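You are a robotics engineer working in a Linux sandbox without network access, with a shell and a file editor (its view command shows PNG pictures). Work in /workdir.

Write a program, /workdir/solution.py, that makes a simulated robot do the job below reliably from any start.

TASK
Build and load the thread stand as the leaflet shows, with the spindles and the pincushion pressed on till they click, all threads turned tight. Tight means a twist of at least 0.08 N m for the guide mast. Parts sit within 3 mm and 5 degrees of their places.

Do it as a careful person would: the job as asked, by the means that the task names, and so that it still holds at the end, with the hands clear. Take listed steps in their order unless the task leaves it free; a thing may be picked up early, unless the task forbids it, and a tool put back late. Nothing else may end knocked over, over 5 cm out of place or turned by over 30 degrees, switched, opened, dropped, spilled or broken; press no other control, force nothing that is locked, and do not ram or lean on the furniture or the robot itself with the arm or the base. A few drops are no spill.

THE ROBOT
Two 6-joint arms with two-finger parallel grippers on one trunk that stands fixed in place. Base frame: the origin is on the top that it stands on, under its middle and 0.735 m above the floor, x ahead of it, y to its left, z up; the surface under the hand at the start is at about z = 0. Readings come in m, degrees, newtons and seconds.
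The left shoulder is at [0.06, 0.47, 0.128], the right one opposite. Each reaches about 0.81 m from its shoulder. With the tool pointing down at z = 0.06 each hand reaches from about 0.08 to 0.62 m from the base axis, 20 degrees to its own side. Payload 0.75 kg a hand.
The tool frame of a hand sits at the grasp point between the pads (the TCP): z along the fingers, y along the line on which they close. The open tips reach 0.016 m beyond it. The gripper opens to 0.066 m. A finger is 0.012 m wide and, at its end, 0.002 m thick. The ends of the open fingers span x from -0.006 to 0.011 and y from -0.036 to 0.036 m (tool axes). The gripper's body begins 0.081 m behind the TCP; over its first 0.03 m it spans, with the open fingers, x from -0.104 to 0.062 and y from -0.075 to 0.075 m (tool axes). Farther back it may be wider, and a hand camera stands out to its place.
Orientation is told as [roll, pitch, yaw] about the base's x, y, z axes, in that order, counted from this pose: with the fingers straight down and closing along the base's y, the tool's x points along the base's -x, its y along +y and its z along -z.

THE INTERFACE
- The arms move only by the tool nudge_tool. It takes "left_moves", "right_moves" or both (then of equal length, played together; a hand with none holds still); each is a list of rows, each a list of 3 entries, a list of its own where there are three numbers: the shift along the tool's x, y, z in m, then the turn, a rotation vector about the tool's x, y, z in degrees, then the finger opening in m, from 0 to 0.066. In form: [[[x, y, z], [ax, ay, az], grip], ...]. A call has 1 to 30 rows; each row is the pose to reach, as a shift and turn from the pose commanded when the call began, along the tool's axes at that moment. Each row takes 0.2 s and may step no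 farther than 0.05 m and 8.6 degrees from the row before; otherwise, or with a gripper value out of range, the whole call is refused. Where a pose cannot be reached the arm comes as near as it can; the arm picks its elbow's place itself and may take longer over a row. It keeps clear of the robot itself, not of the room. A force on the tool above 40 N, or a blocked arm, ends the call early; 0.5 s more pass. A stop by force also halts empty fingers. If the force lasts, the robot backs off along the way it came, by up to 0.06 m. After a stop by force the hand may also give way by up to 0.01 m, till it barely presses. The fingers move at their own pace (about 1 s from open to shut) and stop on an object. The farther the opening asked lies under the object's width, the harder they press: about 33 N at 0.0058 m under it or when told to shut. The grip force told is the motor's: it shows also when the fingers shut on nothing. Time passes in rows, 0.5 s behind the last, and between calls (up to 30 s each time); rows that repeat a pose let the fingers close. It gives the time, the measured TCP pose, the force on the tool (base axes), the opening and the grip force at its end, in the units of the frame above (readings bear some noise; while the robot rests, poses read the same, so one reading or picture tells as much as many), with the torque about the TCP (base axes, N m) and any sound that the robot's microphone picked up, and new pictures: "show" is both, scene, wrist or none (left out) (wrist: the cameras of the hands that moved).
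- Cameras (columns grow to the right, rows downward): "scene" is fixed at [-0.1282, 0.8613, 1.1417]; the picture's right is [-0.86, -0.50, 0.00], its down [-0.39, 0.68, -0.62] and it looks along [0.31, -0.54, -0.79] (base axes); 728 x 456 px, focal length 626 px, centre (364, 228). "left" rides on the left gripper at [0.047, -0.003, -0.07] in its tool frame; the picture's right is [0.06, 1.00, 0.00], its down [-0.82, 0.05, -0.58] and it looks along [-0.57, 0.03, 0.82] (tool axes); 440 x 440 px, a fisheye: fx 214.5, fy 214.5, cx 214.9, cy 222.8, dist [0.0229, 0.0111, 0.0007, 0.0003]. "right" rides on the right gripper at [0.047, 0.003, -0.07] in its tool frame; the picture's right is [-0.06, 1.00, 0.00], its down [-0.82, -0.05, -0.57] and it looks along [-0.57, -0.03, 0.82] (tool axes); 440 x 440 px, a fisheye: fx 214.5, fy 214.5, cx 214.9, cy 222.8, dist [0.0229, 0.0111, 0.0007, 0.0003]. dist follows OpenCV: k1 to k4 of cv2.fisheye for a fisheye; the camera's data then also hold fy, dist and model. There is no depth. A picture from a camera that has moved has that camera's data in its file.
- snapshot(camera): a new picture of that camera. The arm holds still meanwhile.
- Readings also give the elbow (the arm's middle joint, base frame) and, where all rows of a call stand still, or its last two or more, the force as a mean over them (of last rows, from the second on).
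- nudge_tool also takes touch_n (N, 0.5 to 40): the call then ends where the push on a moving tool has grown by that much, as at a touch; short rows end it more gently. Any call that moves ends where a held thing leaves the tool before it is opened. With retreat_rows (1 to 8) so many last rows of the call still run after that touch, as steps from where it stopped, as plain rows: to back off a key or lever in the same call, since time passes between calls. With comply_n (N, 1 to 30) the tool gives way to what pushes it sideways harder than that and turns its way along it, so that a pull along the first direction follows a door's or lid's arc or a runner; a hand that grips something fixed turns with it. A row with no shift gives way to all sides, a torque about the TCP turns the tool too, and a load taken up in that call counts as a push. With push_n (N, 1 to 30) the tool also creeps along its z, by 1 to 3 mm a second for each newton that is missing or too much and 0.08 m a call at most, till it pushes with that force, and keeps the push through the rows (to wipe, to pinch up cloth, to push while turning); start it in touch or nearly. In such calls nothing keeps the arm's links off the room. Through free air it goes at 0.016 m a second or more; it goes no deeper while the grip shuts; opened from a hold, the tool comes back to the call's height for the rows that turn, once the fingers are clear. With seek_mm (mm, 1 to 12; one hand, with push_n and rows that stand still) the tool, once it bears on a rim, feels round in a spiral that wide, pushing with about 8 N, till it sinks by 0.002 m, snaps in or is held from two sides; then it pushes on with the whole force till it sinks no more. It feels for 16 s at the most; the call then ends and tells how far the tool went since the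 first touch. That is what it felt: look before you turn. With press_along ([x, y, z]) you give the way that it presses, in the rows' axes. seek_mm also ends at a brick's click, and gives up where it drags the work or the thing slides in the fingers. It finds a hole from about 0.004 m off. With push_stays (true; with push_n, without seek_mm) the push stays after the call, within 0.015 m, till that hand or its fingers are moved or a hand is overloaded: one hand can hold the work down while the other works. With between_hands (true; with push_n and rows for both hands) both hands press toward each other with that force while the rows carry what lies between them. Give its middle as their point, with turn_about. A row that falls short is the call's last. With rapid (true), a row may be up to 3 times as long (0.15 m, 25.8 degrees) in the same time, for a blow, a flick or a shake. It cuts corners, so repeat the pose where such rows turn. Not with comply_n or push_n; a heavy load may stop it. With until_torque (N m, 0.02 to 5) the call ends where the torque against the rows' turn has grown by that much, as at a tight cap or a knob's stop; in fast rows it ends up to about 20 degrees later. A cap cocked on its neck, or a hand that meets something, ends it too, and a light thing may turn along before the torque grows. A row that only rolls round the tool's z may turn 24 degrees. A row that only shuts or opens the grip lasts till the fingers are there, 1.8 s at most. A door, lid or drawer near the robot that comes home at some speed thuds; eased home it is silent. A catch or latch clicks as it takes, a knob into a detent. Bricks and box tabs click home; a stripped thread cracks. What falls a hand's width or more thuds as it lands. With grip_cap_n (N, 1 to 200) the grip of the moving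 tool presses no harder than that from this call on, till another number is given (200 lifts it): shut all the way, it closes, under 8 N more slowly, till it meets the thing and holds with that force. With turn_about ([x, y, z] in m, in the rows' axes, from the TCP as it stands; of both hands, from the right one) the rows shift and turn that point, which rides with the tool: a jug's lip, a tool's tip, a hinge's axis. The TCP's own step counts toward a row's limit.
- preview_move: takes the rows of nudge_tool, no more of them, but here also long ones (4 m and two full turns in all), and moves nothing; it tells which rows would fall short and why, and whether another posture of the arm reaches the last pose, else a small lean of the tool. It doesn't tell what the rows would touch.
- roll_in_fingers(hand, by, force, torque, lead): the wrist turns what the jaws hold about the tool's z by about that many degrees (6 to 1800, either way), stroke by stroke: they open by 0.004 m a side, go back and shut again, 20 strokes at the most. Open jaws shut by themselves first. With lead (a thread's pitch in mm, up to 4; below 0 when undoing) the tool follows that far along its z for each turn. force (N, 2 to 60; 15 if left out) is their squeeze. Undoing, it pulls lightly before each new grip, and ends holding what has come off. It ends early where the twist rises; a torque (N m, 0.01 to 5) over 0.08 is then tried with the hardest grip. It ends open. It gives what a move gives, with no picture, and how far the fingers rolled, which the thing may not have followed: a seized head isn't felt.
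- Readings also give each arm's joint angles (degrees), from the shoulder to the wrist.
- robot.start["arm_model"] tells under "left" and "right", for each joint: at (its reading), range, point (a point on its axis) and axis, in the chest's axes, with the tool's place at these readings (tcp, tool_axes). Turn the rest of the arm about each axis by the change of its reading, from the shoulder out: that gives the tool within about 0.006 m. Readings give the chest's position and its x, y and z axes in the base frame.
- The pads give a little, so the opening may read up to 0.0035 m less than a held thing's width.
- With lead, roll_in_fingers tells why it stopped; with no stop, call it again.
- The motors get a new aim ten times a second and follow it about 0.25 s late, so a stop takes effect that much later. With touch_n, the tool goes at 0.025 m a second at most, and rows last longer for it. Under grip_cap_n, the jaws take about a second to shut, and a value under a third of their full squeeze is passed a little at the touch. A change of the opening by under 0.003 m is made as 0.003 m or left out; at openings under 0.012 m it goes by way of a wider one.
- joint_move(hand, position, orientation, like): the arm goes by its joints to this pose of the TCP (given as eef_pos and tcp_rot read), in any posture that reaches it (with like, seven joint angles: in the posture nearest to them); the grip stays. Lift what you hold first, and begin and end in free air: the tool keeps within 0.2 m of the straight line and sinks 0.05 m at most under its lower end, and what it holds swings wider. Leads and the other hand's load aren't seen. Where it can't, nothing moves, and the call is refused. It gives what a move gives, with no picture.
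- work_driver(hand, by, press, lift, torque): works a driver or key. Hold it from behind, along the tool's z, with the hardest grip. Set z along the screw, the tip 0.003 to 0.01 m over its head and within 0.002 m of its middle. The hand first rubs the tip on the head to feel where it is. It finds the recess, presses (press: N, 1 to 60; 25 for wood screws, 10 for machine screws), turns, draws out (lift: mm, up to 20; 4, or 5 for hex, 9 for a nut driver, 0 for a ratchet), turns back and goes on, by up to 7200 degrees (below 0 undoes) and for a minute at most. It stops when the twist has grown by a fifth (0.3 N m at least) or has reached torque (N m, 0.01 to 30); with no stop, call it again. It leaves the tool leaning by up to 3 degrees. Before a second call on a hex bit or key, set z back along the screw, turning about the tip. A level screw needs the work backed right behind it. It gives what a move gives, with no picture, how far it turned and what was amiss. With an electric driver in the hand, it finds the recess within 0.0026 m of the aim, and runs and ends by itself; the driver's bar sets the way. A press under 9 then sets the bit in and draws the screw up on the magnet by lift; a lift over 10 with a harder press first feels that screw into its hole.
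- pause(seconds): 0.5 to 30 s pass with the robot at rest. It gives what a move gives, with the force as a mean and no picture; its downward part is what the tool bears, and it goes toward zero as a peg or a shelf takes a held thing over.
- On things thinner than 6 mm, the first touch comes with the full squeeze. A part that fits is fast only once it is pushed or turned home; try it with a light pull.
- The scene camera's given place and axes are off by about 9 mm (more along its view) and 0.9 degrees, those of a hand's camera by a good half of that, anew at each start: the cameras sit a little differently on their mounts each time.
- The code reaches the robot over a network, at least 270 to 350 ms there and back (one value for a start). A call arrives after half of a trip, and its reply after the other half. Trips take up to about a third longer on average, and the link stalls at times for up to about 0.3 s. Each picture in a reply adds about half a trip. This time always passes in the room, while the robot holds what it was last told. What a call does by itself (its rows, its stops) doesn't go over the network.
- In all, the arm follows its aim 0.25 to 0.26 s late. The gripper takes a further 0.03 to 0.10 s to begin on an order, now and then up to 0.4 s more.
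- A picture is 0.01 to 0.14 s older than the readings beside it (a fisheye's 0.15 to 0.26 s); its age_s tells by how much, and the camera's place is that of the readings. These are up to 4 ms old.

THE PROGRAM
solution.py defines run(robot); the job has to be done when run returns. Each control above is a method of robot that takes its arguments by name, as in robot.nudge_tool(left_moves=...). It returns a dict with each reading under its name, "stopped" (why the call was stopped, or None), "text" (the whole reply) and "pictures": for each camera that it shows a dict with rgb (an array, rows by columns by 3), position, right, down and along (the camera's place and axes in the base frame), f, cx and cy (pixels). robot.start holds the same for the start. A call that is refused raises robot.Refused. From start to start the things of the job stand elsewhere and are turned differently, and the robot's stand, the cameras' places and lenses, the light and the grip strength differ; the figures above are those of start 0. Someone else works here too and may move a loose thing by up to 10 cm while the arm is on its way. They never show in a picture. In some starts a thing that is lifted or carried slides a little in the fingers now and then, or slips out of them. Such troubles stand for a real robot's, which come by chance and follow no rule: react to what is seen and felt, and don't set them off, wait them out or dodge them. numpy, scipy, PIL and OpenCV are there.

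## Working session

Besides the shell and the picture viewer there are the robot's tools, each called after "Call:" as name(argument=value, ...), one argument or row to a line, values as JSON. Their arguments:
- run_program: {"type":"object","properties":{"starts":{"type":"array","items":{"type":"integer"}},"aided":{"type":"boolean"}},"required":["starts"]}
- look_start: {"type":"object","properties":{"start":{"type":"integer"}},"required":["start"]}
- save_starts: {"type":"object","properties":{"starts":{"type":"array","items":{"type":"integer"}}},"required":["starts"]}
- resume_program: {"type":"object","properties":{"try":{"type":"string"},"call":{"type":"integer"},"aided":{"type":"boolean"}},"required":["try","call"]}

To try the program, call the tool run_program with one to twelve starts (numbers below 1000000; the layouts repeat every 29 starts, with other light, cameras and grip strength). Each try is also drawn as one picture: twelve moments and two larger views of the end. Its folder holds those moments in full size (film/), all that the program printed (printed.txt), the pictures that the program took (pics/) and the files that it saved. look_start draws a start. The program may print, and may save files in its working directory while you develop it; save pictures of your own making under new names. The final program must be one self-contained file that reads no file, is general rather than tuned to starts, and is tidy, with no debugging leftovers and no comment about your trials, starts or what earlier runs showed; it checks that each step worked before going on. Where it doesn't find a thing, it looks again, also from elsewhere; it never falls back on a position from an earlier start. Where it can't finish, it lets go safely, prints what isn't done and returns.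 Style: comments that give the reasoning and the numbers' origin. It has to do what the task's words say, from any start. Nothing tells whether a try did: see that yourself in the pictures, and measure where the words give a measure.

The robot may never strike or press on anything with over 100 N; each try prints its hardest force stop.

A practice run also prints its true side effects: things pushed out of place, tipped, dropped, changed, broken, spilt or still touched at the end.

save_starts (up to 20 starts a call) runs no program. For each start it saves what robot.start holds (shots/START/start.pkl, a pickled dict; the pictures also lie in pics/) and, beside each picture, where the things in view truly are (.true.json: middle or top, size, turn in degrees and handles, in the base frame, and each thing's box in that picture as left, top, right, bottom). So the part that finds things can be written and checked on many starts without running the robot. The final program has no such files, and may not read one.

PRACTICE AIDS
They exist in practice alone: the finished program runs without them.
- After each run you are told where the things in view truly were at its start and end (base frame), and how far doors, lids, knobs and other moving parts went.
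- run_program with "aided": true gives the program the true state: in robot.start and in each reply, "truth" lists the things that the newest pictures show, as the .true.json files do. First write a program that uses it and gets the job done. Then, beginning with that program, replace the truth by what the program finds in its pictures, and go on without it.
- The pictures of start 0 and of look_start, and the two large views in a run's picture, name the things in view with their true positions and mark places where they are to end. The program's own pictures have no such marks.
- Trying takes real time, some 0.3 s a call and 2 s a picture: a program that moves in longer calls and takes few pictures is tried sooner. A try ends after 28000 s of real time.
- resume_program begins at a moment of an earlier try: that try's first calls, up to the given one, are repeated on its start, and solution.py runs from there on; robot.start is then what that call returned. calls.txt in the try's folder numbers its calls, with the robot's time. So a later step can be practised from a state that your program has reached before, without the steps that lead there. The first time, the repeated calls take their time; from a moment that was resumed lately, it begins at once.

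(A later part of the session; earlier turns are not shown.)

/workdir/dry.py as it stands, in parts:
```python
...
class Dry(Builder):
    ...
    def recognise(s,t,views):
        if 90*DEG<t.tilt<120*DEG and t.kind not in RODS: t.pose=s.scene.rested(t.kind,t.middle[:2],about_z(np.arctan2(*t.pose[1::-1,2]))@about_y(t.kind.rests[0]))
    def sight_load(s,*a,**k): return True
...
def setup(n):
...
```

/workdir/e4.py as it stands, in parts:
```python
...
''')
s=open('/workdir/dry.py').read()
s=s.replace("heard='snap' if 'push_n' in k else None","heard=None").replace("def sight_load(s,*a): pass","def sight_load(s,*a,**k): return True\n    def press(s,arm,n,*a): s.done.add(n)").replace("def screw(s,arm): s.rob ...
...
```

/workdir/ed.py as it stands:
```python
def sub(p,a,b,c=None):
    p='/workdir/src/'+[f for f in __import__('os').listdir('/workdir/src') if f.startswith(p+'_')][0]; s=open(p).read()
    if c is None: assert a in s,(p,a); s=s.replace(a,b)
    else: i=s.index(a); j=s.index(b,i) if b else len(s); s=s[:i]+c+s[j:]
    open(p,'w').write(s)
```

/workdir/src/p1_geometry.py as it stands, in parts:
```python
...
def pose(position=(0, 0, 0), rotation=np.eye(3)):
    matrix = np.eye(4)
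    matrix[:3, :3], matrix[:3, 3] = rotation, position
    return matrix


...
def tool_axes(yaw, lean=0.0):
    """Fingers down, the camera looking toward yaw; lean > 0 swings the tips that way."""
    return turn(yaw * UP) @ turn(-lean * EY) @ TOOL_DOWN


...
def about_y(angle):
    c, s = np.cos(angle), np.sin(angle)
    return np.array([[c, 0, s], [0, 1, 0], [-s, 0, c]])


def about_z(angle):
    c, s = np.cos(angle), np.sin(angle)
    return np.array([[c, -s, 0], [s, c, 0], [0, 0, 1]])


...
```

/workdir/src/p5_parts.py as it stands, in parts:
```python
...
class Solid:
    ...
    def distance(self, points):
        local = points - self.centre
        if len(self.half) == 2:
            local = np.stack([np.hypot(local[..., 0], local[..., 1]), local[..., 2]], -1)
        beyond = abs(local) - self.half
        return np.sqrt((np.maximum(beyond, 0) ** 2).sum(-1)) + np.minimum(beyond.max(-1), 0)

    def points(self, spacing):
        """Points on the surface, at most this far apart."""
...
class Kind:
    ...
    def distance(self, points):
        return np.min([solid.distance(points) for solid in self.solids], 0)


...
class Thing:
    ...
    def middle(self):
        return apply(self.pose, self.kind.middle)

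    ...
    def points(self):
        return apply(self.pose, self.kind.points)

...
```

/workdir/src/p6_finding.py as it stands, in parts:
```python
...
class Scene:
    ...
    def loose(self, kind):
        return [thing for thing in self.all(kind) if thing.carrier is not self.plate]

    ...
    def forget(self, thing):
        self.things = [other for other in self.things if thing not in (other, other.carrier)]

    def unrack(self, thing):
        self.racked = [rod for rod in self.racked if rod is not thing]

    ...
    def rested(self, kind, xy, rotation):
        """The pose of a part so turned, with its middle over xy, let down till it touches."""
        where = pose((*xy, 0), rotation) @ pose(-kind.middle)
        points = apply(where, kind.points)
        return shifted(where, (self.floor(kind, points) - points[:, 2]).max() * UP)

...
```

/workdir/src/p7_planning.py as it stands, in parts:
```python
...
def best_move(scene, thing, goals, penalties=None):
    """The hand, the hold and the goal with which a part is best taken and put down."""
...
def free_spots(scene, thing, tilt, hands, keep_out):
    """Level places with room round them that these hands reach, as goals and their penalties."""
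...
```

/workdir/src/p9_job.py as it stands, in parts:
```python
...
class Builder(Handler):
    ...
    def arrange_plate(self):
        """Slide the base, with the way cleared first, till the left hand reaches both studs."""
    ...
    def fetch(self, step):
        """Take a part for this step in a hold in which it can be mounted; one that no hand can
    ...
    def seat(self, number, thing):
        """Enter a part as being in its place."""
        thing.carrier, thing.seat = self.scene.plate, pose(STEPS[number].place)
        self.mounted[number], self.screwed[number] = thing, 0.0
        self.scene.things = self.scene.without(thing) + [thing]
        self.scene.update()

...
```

Call:
resume_program(
  try="038_start14",
  call=370,
  aided=true,
)

```text
start 14: the program ran to its end; ended at 977 s after 148 calls; force stops 0; side effects: none; picture: runs/040_start14/film.png
truly, at the start (base frame, m): thread stand base middle [0.425, -0.019, 0.024], turned -178.0 degrees; cone holder middle [0.355, 0.092, 0.024], turned 92.0 degrees; quilting thread cone middle [0.421, -0.407, 0.038], turned -10.0 degrees; large metal bobbin middle [0.31, -0.167, 0.015], turned -40.0 degrees; cone holder middle [0.346, 0.189, 0.024], turned -115.0 degrees; quilting thread cone middle [0.446, -0.145, 0.042], turned 11.0 degrees; large metal bobbin middle [0.334, -0.254, 0.015], turned 8.0 degrees; cone holder middle [0.389, 0.467, 0.024], turned 151.0 degrees; quilting thread cone middle [0.573, -0.272, 0.033], turned 115.0 degrees; large metal bobbin middle [0.321, -0.327, 0.015], turned -169.0 degrees; thread guide bar middle [0.184, 0.158, 0.012], turned 156.0 degrees; steel spindle middle [0.465, 0.368, 0.058], turned 90.0 degrees; steel spindle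 middle [0.465, 0.323, 0.058], turned 90.0 degrees; steel spindle middle [0.466, 0.278, 0.058], turned 90.0 degrees; guide mast middle [0.465, 0.413, 0.088], turned 90.0 degrees; guide mast middle [0.466, 0.233, 0.088], turned 90.0 degrees
truly, at the end (base frame, m): thread stand base middle [0.285, 0.182, 0.024], turned -105.0 degrees; cone holder middle [0.501, 0.144, 0.024], turned 92.0 degrees; quilting thread cone middle [0.421, -0.408, 0.038], turned -10.0 degrees; large metal bobbin middle [0.31, -0.166, 0.015], turned -40.0 degrees; cone holder middle [0.34, 0.384, 0.024], turned -94.0 degrees; quilting thread cone middle [0.446, -0.145, 0.042], turned 11.0 degrees; large metal bobbin middle [0.334, -0.254, 0.015], turned 8.0 degrees; cone holder middle [0.389, 0.467, 0.024], turned 151.0 degrees; quilting thread cone middle [0.573, -0.272, 0.033], turned 115.0 degrees; large metal bobbin middle [0.321, -0.327, 0.015], turned -169.0 degrees; thread guide bar middle [0.14, 0.183, 0.005], turned 75.0 degrees; steel spindle middle [0.463, 0.37, 0.058], turned 90.0 degrees; steel spindle middle [0.463, 0.325, 0.058], turned 90.0 degrees; steel spindle middle [0.302, 0.247, 0.058], turned -150.0 degrees; guide mast middle [0.358, 0.276, 0.098], turned 69.0 degrees; guide mast middle [0.302, 0.063, 0.098], turned 76.0 degrees
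spindle: a spindle isn't found
DONE
calls 517 cpu 38 t 976.4
```

Call:
resume_program(
  try="038_start0",
  call=1338,
  aided=true,
)

```text
start 0: the program ran to its end; ended at 2403 s after 94 calls; force stops 0; side effects: none; picture: runs/041_start0/film.png
truly, at the start (base frame, m): thread stand base middle [0.399, -0.003, 0.024], turned -179.0 degrees; cone holder middle [0.347, 0.147, 0.024], turned -18.0 degrees; quilting thread cone middle [0.502, -0.246, 0.042], turned -2.0 degrees; large metal bobbin middle [0.36, -0.21, 0.015], turned 90.0 degrees; cone holder middle [0.375, 0.33, 0.024], turned 90.0 degrees; quilting thread cone middle [0.441, -0.126, 0.042], turned 126.0 degrees; large metal bobbin middle [0.32, -0.332, 0.015], turned 13.0 degrees; cone holder middle [0.317, 0.207, 0.024], turned 81.0 degrees; quilting thread cone middle [0.545, -0.391, 0.039], turned -48.0 degrees; large metal bobbin middle [0.369, -0.124, 0.015], turned 166.0 degrees; thread guide bar middle [0.304, 0.413, 0.014], turned -76.0 degrees; steel spindle middle [0.47, 0.375, 0.058], turned 90.0 degrees; steel spindle middle [0.47, 0.33, 0.058], turned 90.0 degrees; steel spindle middle [0.47, 0.285, 0.058], turned 90.0 degrees; guide mast middle [0.47, 0.42, 0.088], turned 90.0 degrees; guide mast middle [0.47, 0.24, 0.088], turned 90.0 degrees
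truly, at the end (base frame, m): thread stand base middle [0.289, 0.118, 0.024], turned 95.0 degrees; quilting thread cone middle [0.296, 0.049, 0.06], turned 160.0 degrees; large metal bobbin middle [0.341, 0.055, 0.029], turned -79.0 degrees; quilting thread cone middle [0.288, 0.118, 0.06], turned -165.0 degrees; large metal bobbin middle [0.335, 0.123, 0.029], turned 153.0 degrees; quilting thread cone middle [0.283, 0.184, 0.06], turned 83.0 degrees; large metal bobbin middle [0.33, 0.19, 0.029], turned -71.0 degrees; thread guide bar middle [0.242, 0.114, 0.163], turned -85.0 degrees; steel spindle middle [0.283, 0.186, 0.058], turned 29.0 degrees; steel spindle middle [0.289, 0.118, 0.058], turned 107.0 degrees; steel spindle middle [0.295, 0.051, 0.058], turned 167.0 degrees; guide mast middle [0.252, 0.005, 0.098], turned -71.0 degrees; guide mast middle [0.232, 0.224, 0.098], turned 66.0 degrees; red pincushion middle [0.322, 0.232, 0.037], turned -52.0 degrees; drilled parts block middle [0.464, 0.331, 0.02], turned -90.0 degrees; thread project board middle [0.38, 0.05, 0.005], turned -90.0 degrees
guide bar: a guide bar isn't found
guide bar: no hand can take the guide bar as it seems to lie
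guide bar: no hand can take the guide bar as it seems to lie
DONE
calls 1431 cpu 7 t 2402.7
```

```bash
cd /workdir; grep "#" runs/039_start2/trace.txt | grep -v "creep\|learn\|checkpoint" | cut -c1-140 | head -70
```

```text
  # TROUBLE a cone holder isn't found
  # found cone holder [405.56 122.21  25.4 ] tilt 97 merit 0.61
  # fetch cone holder None inf/0.3
  # push cone holder left [0.01 0.04 0.  ]
  # TROUBLE no hand can take the cone holder as it seems to lie
  # found cone holder [417.53 147.59  24.34] tilt 108 merit 0.69
  # fetch cone holder None inf/0.3
  # push cone holder left [ 0.   -0.04  0.  ]
  # TROUBLE no hand can take the cone holder as it seems to lie
  # found cone holder [415.68 115.57  25.9 ] tilt 110 merit 0.71
  # fetch cone holder None inf/0.5
  # push cone holder left [ 0.03 -0.03  0.  ]
  # TROUBLE no hand can take the cone holder as it seems to lie
  # found cone holder [434.46  98.16  23.87] tilt 117 merit 0.61
  # fetch cone holder None inf/0.3
  # aside cone holder left [434.46  98.16  23.87] [252.44 -20.    34.07] 2.3
  # sight cone holder [ 0.66 -0.21 -0.75] tilt 116 merit 0.79
  # sight cone holder [-0.26  0.36 -1.58] tilt 107 merit 0.62
  # pick cone holder left [0.29 0.11 0.65] lean 3
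  # in hand cone holder [-3.3 -0.2 -0.2  0.   0.4 -0. ] 0.62 0.62
  # in hand cone holder [-2.7  0.  -0.9  0.   1.9  0. ] 0.39 0.59
  # in hand cone holder [ 0.2  0.  -0.7 -0.1 -1.1  0. ] 0.72 0.75
  # put down cone holder [ 0.06  0.26 -1.39]
  # sight cone holder [ 2.25 -1.56 -1.95] tilt 107 merit 0.65
  # fetch cone holder None inf/0.3
  # aside cone holder right [242.41 -21.92  23.73] [250.77 -26.22  34.07] 1.0
  # sight cone holder [ 0.43  0.45 -1.06] tilt 107 merit 0.74
  # sight cone holder [ 0.15 -0.97 -1.14] tilt 106 merit 0.81
  # pick cone holder right [-0.8  -0.63 -0.41] lean 14
  # TROUBLE the fingers met 27 mm instead of the cone holder
  # fetch cone holder None inf/0.2
  # aside cone holder right [242.99 -22.44  21.53] [246.22 -30.77  34.07] 1.7
  # sight cone holder [0.51 2.15 1.34] tilt 108 merit 0.69
  # sight cone holder [-0.23 -0.02 -0.53] tilt 108 merit 0.71
  # pick cone holder right [0.17 0.45 0.54] lean 2
  # in hand cone holder [ 1.1  0.2  0.7 -0.1  0.3 -0. ] 0.82 0.82
  # in hand cone holder [ 0.3 -0.  -0.7 -0.  -0.6 -0. ] 0.78 0.80
  # in hand cone holder [ 0.   0.  -0.1 -0.1 -0.  -0. ] 0.81 0.81
  # put down cone holder [-0.16 -0.58 -0.57]
  # sight cone holder [ 1.35 -0.44 -3.14] tilt 109 merit 0.76
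  # fetch cone holder None inf/0.2
  # aside cone holder right [242.21 -20.17  22.54] [246.22 -30.77  34.07] 0.9
  # sight cone holder [ 0.12 -0.53  0.64] tilt 109 merit 0.84
  # sight cone holder [-0.12 -0.25 -0.4 ] tilt 108 merit 0.77
  # pick cone holder right [ 0.13  0.56 -0.44] lean 11
  # in hand cone holder [ 1.8  0.1  0.1 -0.1 -0.4 -0. ] 0.80 0.80
  # in hand cone holder [ 0.1  0.  -0.3 -0.  -0.3 -0. ] 0.75 0.75
  # in hand cone holder [ 0.   0.  -0.1 -0.  -0.2 -0. ] 0.80 0.80
  # put down cone holder [-1.52  1.66  1.9 ]
  # sight cone holder [ 0.92  0.62 -3.01] tilt 109 merit 0.75
  # fetch cone holder None inf/0.2
  # aside cone holder right [242.35 -20.85  22.67] [246.22 -30.77  34.07] 0.9
  # sight cone holder [ 0.09 -0.06  0.4 ] tilt 109 merit 0.84
  # sight cone holder [-0.08 -0.52 -0.28] tilt 108 merit 0.76
  # pick cone holder right [0.79 0.79 1.34] lean 10
  # in hand cone holder [ 2.4  0.1 -0.5 -0.1 -0.7 -0. ] 0.82 0.82
  # in hand cone holder [ 0.1  0.  -0.4  0.  -0.3  0. ] 0.80 0.80
  # in hand cone holder [ 0.1  0.1 -0.3 -0.  -0.5 -0. ] 0.81 0.81
  # put down cone holder [ 0.05 -0.05  0.16]
  # sight cone holder [ 2.2  -1.32 -2.97] tilt 109 merit 0.73
  # fetch cone holder None inf/0.2
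  # aside cone holder right [242.41 -22.07  22.71] [246.22 -30.77  34.07] 0.9
  # sight cone holder [-0.01 -0.25  0.32] tilt 109 merit 0.82
  # sight cone holder [-0.05 -0.52 -0.2 ] tilt 108 merit 0.75
  # pick cone holder right [-0.35 -0.45  0.74] lean 10
  # in hand cone holder [ 2.   0.1  0.  -0.  -0.7 -0. ] 0.81 0.81
  # in hand cone holder [ 0.1  0.  -0.3 -0.1 -0.3 -0. ] 0.78 0.78
  # in hand cone holder [ 0.   0.  -0.1 -0.  -0.1 -0. ] 0.79 0.79
  # put down cone holder [ 0.09 -0.39  0.04]
  # sight cone holder [-6.49 -5.21 -2.97] tilt 109 merit 0.75
```

```bash
cd /workdir && grep "#" runs/039_start2/trace.txt | grep -v "creep\|learn\|checkpoint\|in hand\|sight" | cut -c1-140 | tail -n +37; cat t118.py
```

```text
  # pick cone holder right [-0.35 -0.45  0.74] lean 10
  # put down cone holder [ 0.09 -0.39  0.04]
  # fetch cone holder None inf/0.2
  # aside cone holder right [233.61 -24.93  22.71] [246.22 -30.77  34.07] 0.7
  # pick cone holder right [-0.27  0.23  0.06] lean 8
  # put down cone holder [-0.2   0.15 -0.1 ]
  # TROUBLE no hand can bring the cone holder to its place
  # fetch cone holder None inf/0.3
  # aside cone holder right [241.47 -22.26  22.91] [250.77 -13.78  34.07] 1.9
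  # pick cone holder right [ 0.58  0.53 -0.36] lean 11
  # put down cone holder [-3.92  0.32  3.46]
  # fetch cone holder None inf/0.3
  # aside cone holder right [241.97 -18.59  22.76] [246.22  -9.23  34.07] 1.1
  # pick cone holder right [0.04 0.36 0.22] lean 11
  # put down cone holder [-1.84  0.45  3.88]
  # fetch cone holder None inf/0.3
  # aside cone holder left [242.29 -19.59  22.63] [250.77 -13.78  34.07] 1.2
  # pick cone holder left [ 0.54  0.22 -0.22] lean 8
  # put down cone holder [ 0.35  1.03 -0.09]
  # fetch cone holder left 6.0/0.3
  # pick cone holder left [-0.11  0.98 -0.43] lean 58
  # peck cone holder 0 [ 0.26 -0.61] sunk 7.6 [ 0.4 -3.1  1.5]
  # down cone holder [  0.     0.   -72.37] [ 0.4 -3.1  1.5]
  # seated cone holder [ 0.23 -0.28  1.21] 0.75
  # reach spindle [ 0.27 -0.17  0.09] 0.66
  # reach spindle [ 0.2  -0.14  0.17] 0.67
from dry import *
import collections
for n in map(int,sys.argv[1:]):
    b0=setup(n); b0.arrange_plate(); rng=np.random.default_rng(n); out=[]
    for trial in range(6):
        b=copy.deepcopy(b0); b.robot.log=[]; sc=b.scene; kind=RODS[trial%2]; t0=time.time()
        rod=next(r for r in sc.racked if r.kind is kind); sc.unrack(rod); sc.forget(rod)
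        while True:
            xy=rng.uniform([.2,0],[.6,.5]); wh=sc.laid(kind,xy,rng.uniform(0,6.3))
            if kind is SPINDLE: wh=max((wh,wh@pose(2*kind.middle,turn(np.pi*EX))),key=lambda way:min(list(SHOULDER.values())-wh[:3,3],key=norm)@way[:3,2])
            t=Thing(kind,wh)
            if min(o.distance(t.points).min() for o in sc.things)>-.0005 and t.tilt>80*DEG and t.tilt<100*DEG and t.middle[2]<.035: break
        sc.things.append(t)
        for r in [r for r in sc.racked if r.kind is kind]: r.kind=RODS[1-trial%2]
        gap=min(o.distance(t.points).min() for o in sc.things if o is not t)
        try: b.fetch(STEPS[0 if kind is MAST else 3]); res='ok'
        except Trouble as e: res='FAIL'
        L=b.robot.log
        print(n,kind.name,np.int32(apply(wh,kind.middle)*1e3),'head %4.0f'%(np.arctan2(wh[1,2],wh[0,2])/DEG),'gap %3.0f'%(gap/MM),res,[a[2][0]+a[5] for a in L if a[0]=='aside'],[a[4] for a in L if a[0]=='pick'],'%.0fs'%(time.time()-t0),flush=True)
        if res=='FAIL' and os.environ.get('WHY'):
            t=next((x for x in sc.things if x.kind is kind and x.carrier is None),t)
            why=collections.Counter()
            for c,h in corner_holds(kind):
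                for hand in SIDE:
                    for tool in (spun(kind,t.pose)@h)[[0,18]]:
                        if tool[2,2]>-.45: continue
                        if not np.isfinite(strain(hand,tool)): why['reach']+=1; continue
                        g=[(clearance(sc,[tool],bulk(pick_opening(t)),[o])[0],o.kind.name) for o in sc.without(t)]+[(clearance(sc,[tool],bulk(pick_opening(t)),[])[0]-1e-6,'ground')]
                        why[min(g)[1] if min(g)[0]<0 else 'free' if np.isfinite(strain(hand,shifted(tool,pick_rise(t)*UP))) else 'hover']+=1
            print('      ',np.int32(t.middle*1e3),'%.0f'%(np.arctan2(t.pose[1,2],t.pose[0,2])/DEG),dict(why))
```

```bash
cd /workdir && cat > /tmp/e.py <<'EOF'
from ed import sub
sub('p7','''        if kind in RODS and tilt:  # a rod is laid so that a leaning hand can stand it up next
            tools = [pose((*xy, 0.04), rotation @ tool_axes(np.pi, -45 * DEG)) for xy in grid]
''','''        if tilt > 50 * DEG and thing.tilt < 135 * DEG:  # it is laid so that a leaning hand can stand it up next
            tools = [pose((*xy, 0.04), tool_axes(yaw + np.pi, 45 * DEG)) for xy in grid]
''')
sub('p7','''def best_push(scene, thing):''','''def best_aside(scene, thing, hand, keep_out):
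    """The move that puts a part upright, or nearer to that, where this hand can take it well. A hand
    turns a part by about 90 degrees at most. So one that lies may have to be let go leaning, to fall
    onto its foot, and one that is upside down is first let go a little short of lying on its side."""
    def best_at(tilts):
        best = NO_MOVE
        for tilt, hands in itertools.product(tilts, ({hand}, set(SIDE))):
            if best.cost > 5:
                move = best_move(scene, thing, *free_spots(scene, thing, tilt, hands, keep_out))
                best = move if move.cost < best.cost else best
        return best

    on_side = thing.kind.rests[:1]
    if thing.tilt < 50 * DEG:
        return best_at([0.0])
    if thing.tilt > 135 * DEG:
        return best_at(on_side + 17 * DEG)
    move = best_at([0.0] if thing.kind in RODS else [0.0, 25 * DEG])
    return best_at(on_side) if move is NO_MOVE else move


def best_push(scene, thing):''')
sub('p8','        # One that is upside down is first let go','        if move is NO_MOVE:\n            if self.scene.retries','''        move = best_aside(self.scene, thing, hand, keep_out)
''')
sub('p8','''        """Put a part upright, or nearer to that, where this hand can take it well."""
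''','')
EOF
PYTHONPATH=/workdir python3 /tmp/e.py; python3 - <<'EOF'
from dev import *
print(about_z(.3)@about_y(90*DEG)@tool_axes(np.pi,-45*DEG)); print(tool_axes(.3+np.pi,45*DEG))
EOF
python3 - <<'EOF'
import re
s=open('/workdir/dry.py').read()
s=s.replace("        if 90*DEG<t.tilt<120*DEG and t.kind not in RODS:","        if 22*DEG<t.tilt<35*DEG: t.pose=s.scene.rested(t.kind,t.middle[:2],np.eye(3))\n        if 90*DEG<t.tilt<130*DEG and t.kind not in RODS:")
open('/workdir/dry.py','w').write(s)
EOF
cat > t126.py <<'EOF'
from dry import *
for n in map(int,sys.argv[1:]):
    b0=setup(n); b0.arrange_plate(); rng=np.random.default_rng(n)
    for kind,tilt,num in ((HOLDER,107,6),(HOLDER,107,6),(HOLDER,180,6),(CONES[0],97,9),(CONES[1],97,10),(BOBBINS[0],90,12),(CUSHION,83,2)):
        b=copy.deepcopy(b0); b.robot.log=[]; sc=b.scene; t0=time.time()
        for k in range(num):
            sc.forget(sc.loose(STEPS[k].kind)[0]); b.scene.unrack(next((r for r in sc.racked if r.kind is STEPS[k].kind),None)); b.seat(k,Thing(STEPS[k].kind,None))
        for t in sc.loose(kind): sc.forget(t)
        while True:
            xy=rng.uniform([.15,-.3 if kind is not HOLDER else 0],[.52,.45 if kind is HOLDER else .25]); t=Thing(kind,sc.rested(kind,xy,about_z(rng.uniform(0,6.3))@about_y(tilt*DEG)))
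            gap=min(o.distance(t.points).min() for o in sc.things)
            if gap>-.0005 and t.points[:,2].min()<.012: break
        sc.things.append(t); p=np.int32(t.middle*1e3)
        try: b.fetch(STEPS[num]); res='ok'
        except Trouble as e: res='FAIL '+str(e)[:16]
        L=b.robot.log
        print(n,kind.name[-6:],tilt,p[:2],'gap %3.0f'%(gap/MM),res,' '.join(a[2][0]+a[5] for a in L if a[0]=='aside'),'|',' '.join(a[4][5:] for a in L if a[0]=='pick'),'%.0fs'%(time.time()-t0),flush=True)
EOF
(timeout 560 python3 t126.py 0 2 5 9 > /tmp/a.txt 2>&1 &  timeout 560 python3 t126.py 14 17 22 27 > /tmp/b.txt 2>&1; wait); cat /tmp/a.txt /tmp/b.txt | cut -c1-200
```

```text
[[ 0.68  0.3  -0.68]
 [ 0.21 -0.96 -0.21]
 [-0.71  0.   -0.71]]
[[ 0.68  0.3  -0.68]
 [ 0.21 -0.96 -0.21]
 [-0.71  0.   -0.71]]
0 holder 107 [385 121] gap  17 ok l3.2 | 27 10 5s
0 holder 107 [156 365] gap   9 ok l2.3 | 27 0 4s
0 holder 180 [374 328] gap  39 ok l1.0 l1.4 l3.7 | 30 3 24 0 11s
0 e cone 97 [495 148] gap  43 ok l4.3 | 26 0 4s
0 e cone 97 [ 467 -281] gap  82 ok r3.7 | 53 10 4s
0 bobbin 90 [260 -67] gap  83 ok r2.2 | 25 10 11s
0 ushion 83 [377 -88] gap   9 ok r5.0 | 10 10 6s
2 holder 107 [184 270] gap  19 ok l3.4 l2.5 | 10 27 0 10s
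2 holder 107 [219  24] gap  20 ok l3.6 | 30 0 6s
2 holder 180 [310 301] gap  15 ok l1.3 l3.3 | 30 24 0 7s
2 e cone 97 [ 294 -197] gap  56 ok r3.4 | 53 10 4s
2 e cone 97 [ 406 -241] gap  60 ok r2.8 | 22 10 5s
2 bobbin 90 [224 186] gap  21 ok l4.0 | 55 10 7s
2 ushion 83 [464  54] gap  43 ok  | 39 1s
5 holder 107 [255  24] gap  13 ok l3.2 | 27 0 6s
5 holder 107 [519 293] gap   7 FAIL no hand can take  |  4s
5 holder 180 [310 438] gap  41 ok l1.0 l1.9 | 35 37 0 9s
5 e cone 97 [462 -84] gap  26 ok r4.3 | 53 10 5s
5 e cone 97 [ 400 -266] gap  23 ok r2.7 | 24 10 6s
5 bobbin 90 [401 178] gap   1 ok l3.5 | 20 35 6s
5 ushion 83 [481 179] gap  12 ok l4.5 | 30 43 6s
9 holder 107 [468 413] gap  49 ok l2.6 | 27 0 4s
9 holder 107 [260 333] gap  23 ok l2.7 | 37 0 6s
9 holder 180 [439 444] gap  83 ok l1.3 l3.1 | 35 37 0 7s
9 e cone 97 [ 443 -192] gap  49 ok r3.7 | 12 10 4s
9 e cone 97 [233 -92] gap  81 ok r3.8 | 42 10 4s
9 bobbin 90 [ 439 -256] gap 127 ok r2.3 | 30 10 9s
9 ushion 83 [ 432 -123] gap  72 ok r2.8 | 21 10 6s
14 holder 107 [457 162] gap  26 ok l3.5 | 29 0 6s
14 holder 107 [361 335] gap  20 ok l2.0 | 37 0 4s
14 holder 180 [389 331] gap  29 ok l1.1 l2.8 | 30 24 0 6s
14 e cone 97 [ 509 -135] gap  33 ok r3.6 | 53 10 3s
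14 e cone 97 [479   3] gap  59 ok l4.7 | 38 0 4s
14 bobbin 90 [ 397 -283] gap  44 ok r2.1 | 35 10 8s
14 ushion 83 [ 472 -212] gap  33 ok r2.6 | 13 10 5s
17 holder 107 [462  72] gap  30 ok r5.4 | 33 0 5s
17 holder 107 [308 275] gap   2 ok l3.5 | 38 0 4s
17 holder 180 [155 114] gap  15 ok l1.1 r3.2 | 35 27 0 9s
17 e cone 97 [163  12] gap  76 ok r1.9 | 27 0 10s
17 e cone 97 [ 152 -201] gap 133 ok r3.2 | 37 10 4s
17 bobbin 90 [320  11] gap  26 ok r4.7 | 50 10 8s
17 ushion 83 [490 148] gap  29 ok l2.3 | 20 33 5s
22 holder 107 [391 206] gap  32 ok l2.4 | 27 0 4s
22 holder 107 [355 273] gap   5 ok l2.2 | 27 0 4s
22 holder 180 [444 189] gap   9 ok l1.0 l3.9 | 30 29 10 6s
22 e cone 97 [ 219 -263] gap  64 ok r3.7 | 55 10 4s
22 e cone 97 [396 -72] gap  28 ok r3.6 | 52 10 4s
22 bobbin 90 [344 138] gap   5 FAIL no hand can brin l3.1 l1.2 l1.2 l1.2 l1.2 | 20 0 0 0 0 28s
22 ushion 83 [368 -73] gap  29 ok l3.3 | 30 10 10s
27 holder 107 [408 141] gap  47 ok l4.6 | 32 0 4s
27 holder 107 [269 419] gap   1 ok l3.5 l2.6 | 10 27 0 9s
27 holder 180 [153  89] gap  27 ok l1.3 l4.4 | 30 32 0 7s
27 e cone 97 [499 -78] gap  55 ok r4.7 l2.0 | 21 29 0 13s
27 e cone 97 [442 -52] gap  98 ok r4.5 | 42 10 4s
27 bobbin 90 [ 481 -283] gap 125 ok r3.7 | 20 10 8s
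27 ushion 83 [435  30] gap  58 ok l2.6 | 21 10 5s
```

```bash
cd /workdir && ls && wc -l src/*.py && cat dryall.sh
```

```text
V.pkl
__pycache__
bak
build.py
cal.pkl
dev.py
dry.py
dryall.sh
e1.py
e2.py
e3.py
e4.py
e5.py
e6.py
e7.py
e8.py
e9.py
ed.py
exp_drop.py
final.py
found.pkl
geo.py
inhand025.pkl
jq.py
lp.py
mont.py
parts025.pkl
pics
pk.py
rods.py
rods2.py
runs
shots
sol_main.py
solution.py
src
start0
surv.pkl
t1.py
t10.py
t100.py
t101.py
t102.py
t103.py
t104.py
t105.py
t106.py
t107.py
t108.py
t109.py
t11.py
t110.py
t111.py
t112.py
t113.py
t114.py
t115.py
t116.py
t117.py
t118.py
t119.py
t12.py
t120.py
t121.py
t122.py
t123.py
t124.py
t125.py
t126.py
t13.py
t14.py
t15.py
t16.py
t17.py
t18.py
t19.py
t2.py
t20.py
t21.py
t22.py
t23.py
t24.py
t25.py
t26.py
t27.py
t28.py
t29.py
t3.py
t30.py
t31.py
t32.py
t4.py
t40.py
t41.py
t42.py
t43.py
t44.py
t45.py
t46.py
t47.py
t48.py
t5.py
t50.py
t51.py
t52.py
t53.py
t54.py
t55.py
t56.py
t57.py
t58.py
t59.py
t6.py
t60.py
t61.py
t62.py
t63.py
t64.py
t65.py
t66.py
t67.py
t68.py
t69.py
t7.py
t70.py
t71.py
t72.py
t73.py
t74.py
t75.py
t76.py
t77.py
t78.py
t79.py
t8.py
t80.py
t81.py
t82.py
t83.py
t84.py
t85.py
t86.py
t87.py
t88.py
t89.py
t9.py
t90.py
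t91.py
t92.py
t93.py
t94.py
t95.py
t96.py
t97.py
t98.py
tools_sum.py
tr.sh
v
vis.py
xp.py
     9 src/p0_head.py
   158 src/p1_geometry.py
   244 src/p2_edges.py
    52 src/p2b_shapes.py
   175 src/p3_calibration.py
   183 src/p4_motion.py
   154 src/p5_parts.py
   443 src/p6_finding.py
   461 src/p7_planning.py
   489 src/p8_handling.py
   396 src/p9_job.py
  2764 total
cd /workdir; A=(); B=(); i=0; for n in "$@"; do if ((i++%2)); then A+=($n); else B+=($n); fi; done
timeout 570 python3 dry.py ${A[@]} > /tmp/d1.txt 2>&1 & timeout 570 python3 dry.py ${B[@]} > /tmp/d2.txt 2>&1; wait
cat /tmp/d1.txt /tmp/d2.txt | sed 's/calls.*rows [0-9]* //; s/[lr][0-2]\.[0-9]\/[0-9.]* \?/./g' | cut -c1-260
```

```bash
cd /workdir && bash dryall.sh 6 18 2 13
```

```text
18 ok 44s |  [288. 176.] -90 ['guid'] 0.0; aside gubal1.8 pir2.5 blcor1.2 becor1.2 blbor0.9 bebor0.7 pibor0.8 | cost .............r6.3/0.3 ...
pincushion: the pincushion lies otherwise than it seemed
13 FAIL at 2 9s |  [288. 176.] -90 ['cone', 'guid'] 0.0; aside cohol0.2 gubal1.6 | cost ...
6 ok 52s |  [324. 144.] 90 ['guid'] 0.0; aside gubal1.4 pir2.3 pil2.4 becor2.1 picor1.8 blbor1.0 bebor0.7 pibor0.9 | cost .........r3.0/0.1 l3.5/0.0 ...l6.3/0.3 ...
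2 ok 41s |  [324. 144.] 90 ['guid'] 0.0; aside gubal1.5 pir0.8 blcor1.2 becor1.2 picor1.4 blbor0.7 bebor1.1 pibor0.9 | cost ..l5.7/0.0 .......r3.7/0.1 ...l6.3/0.7 ....
```

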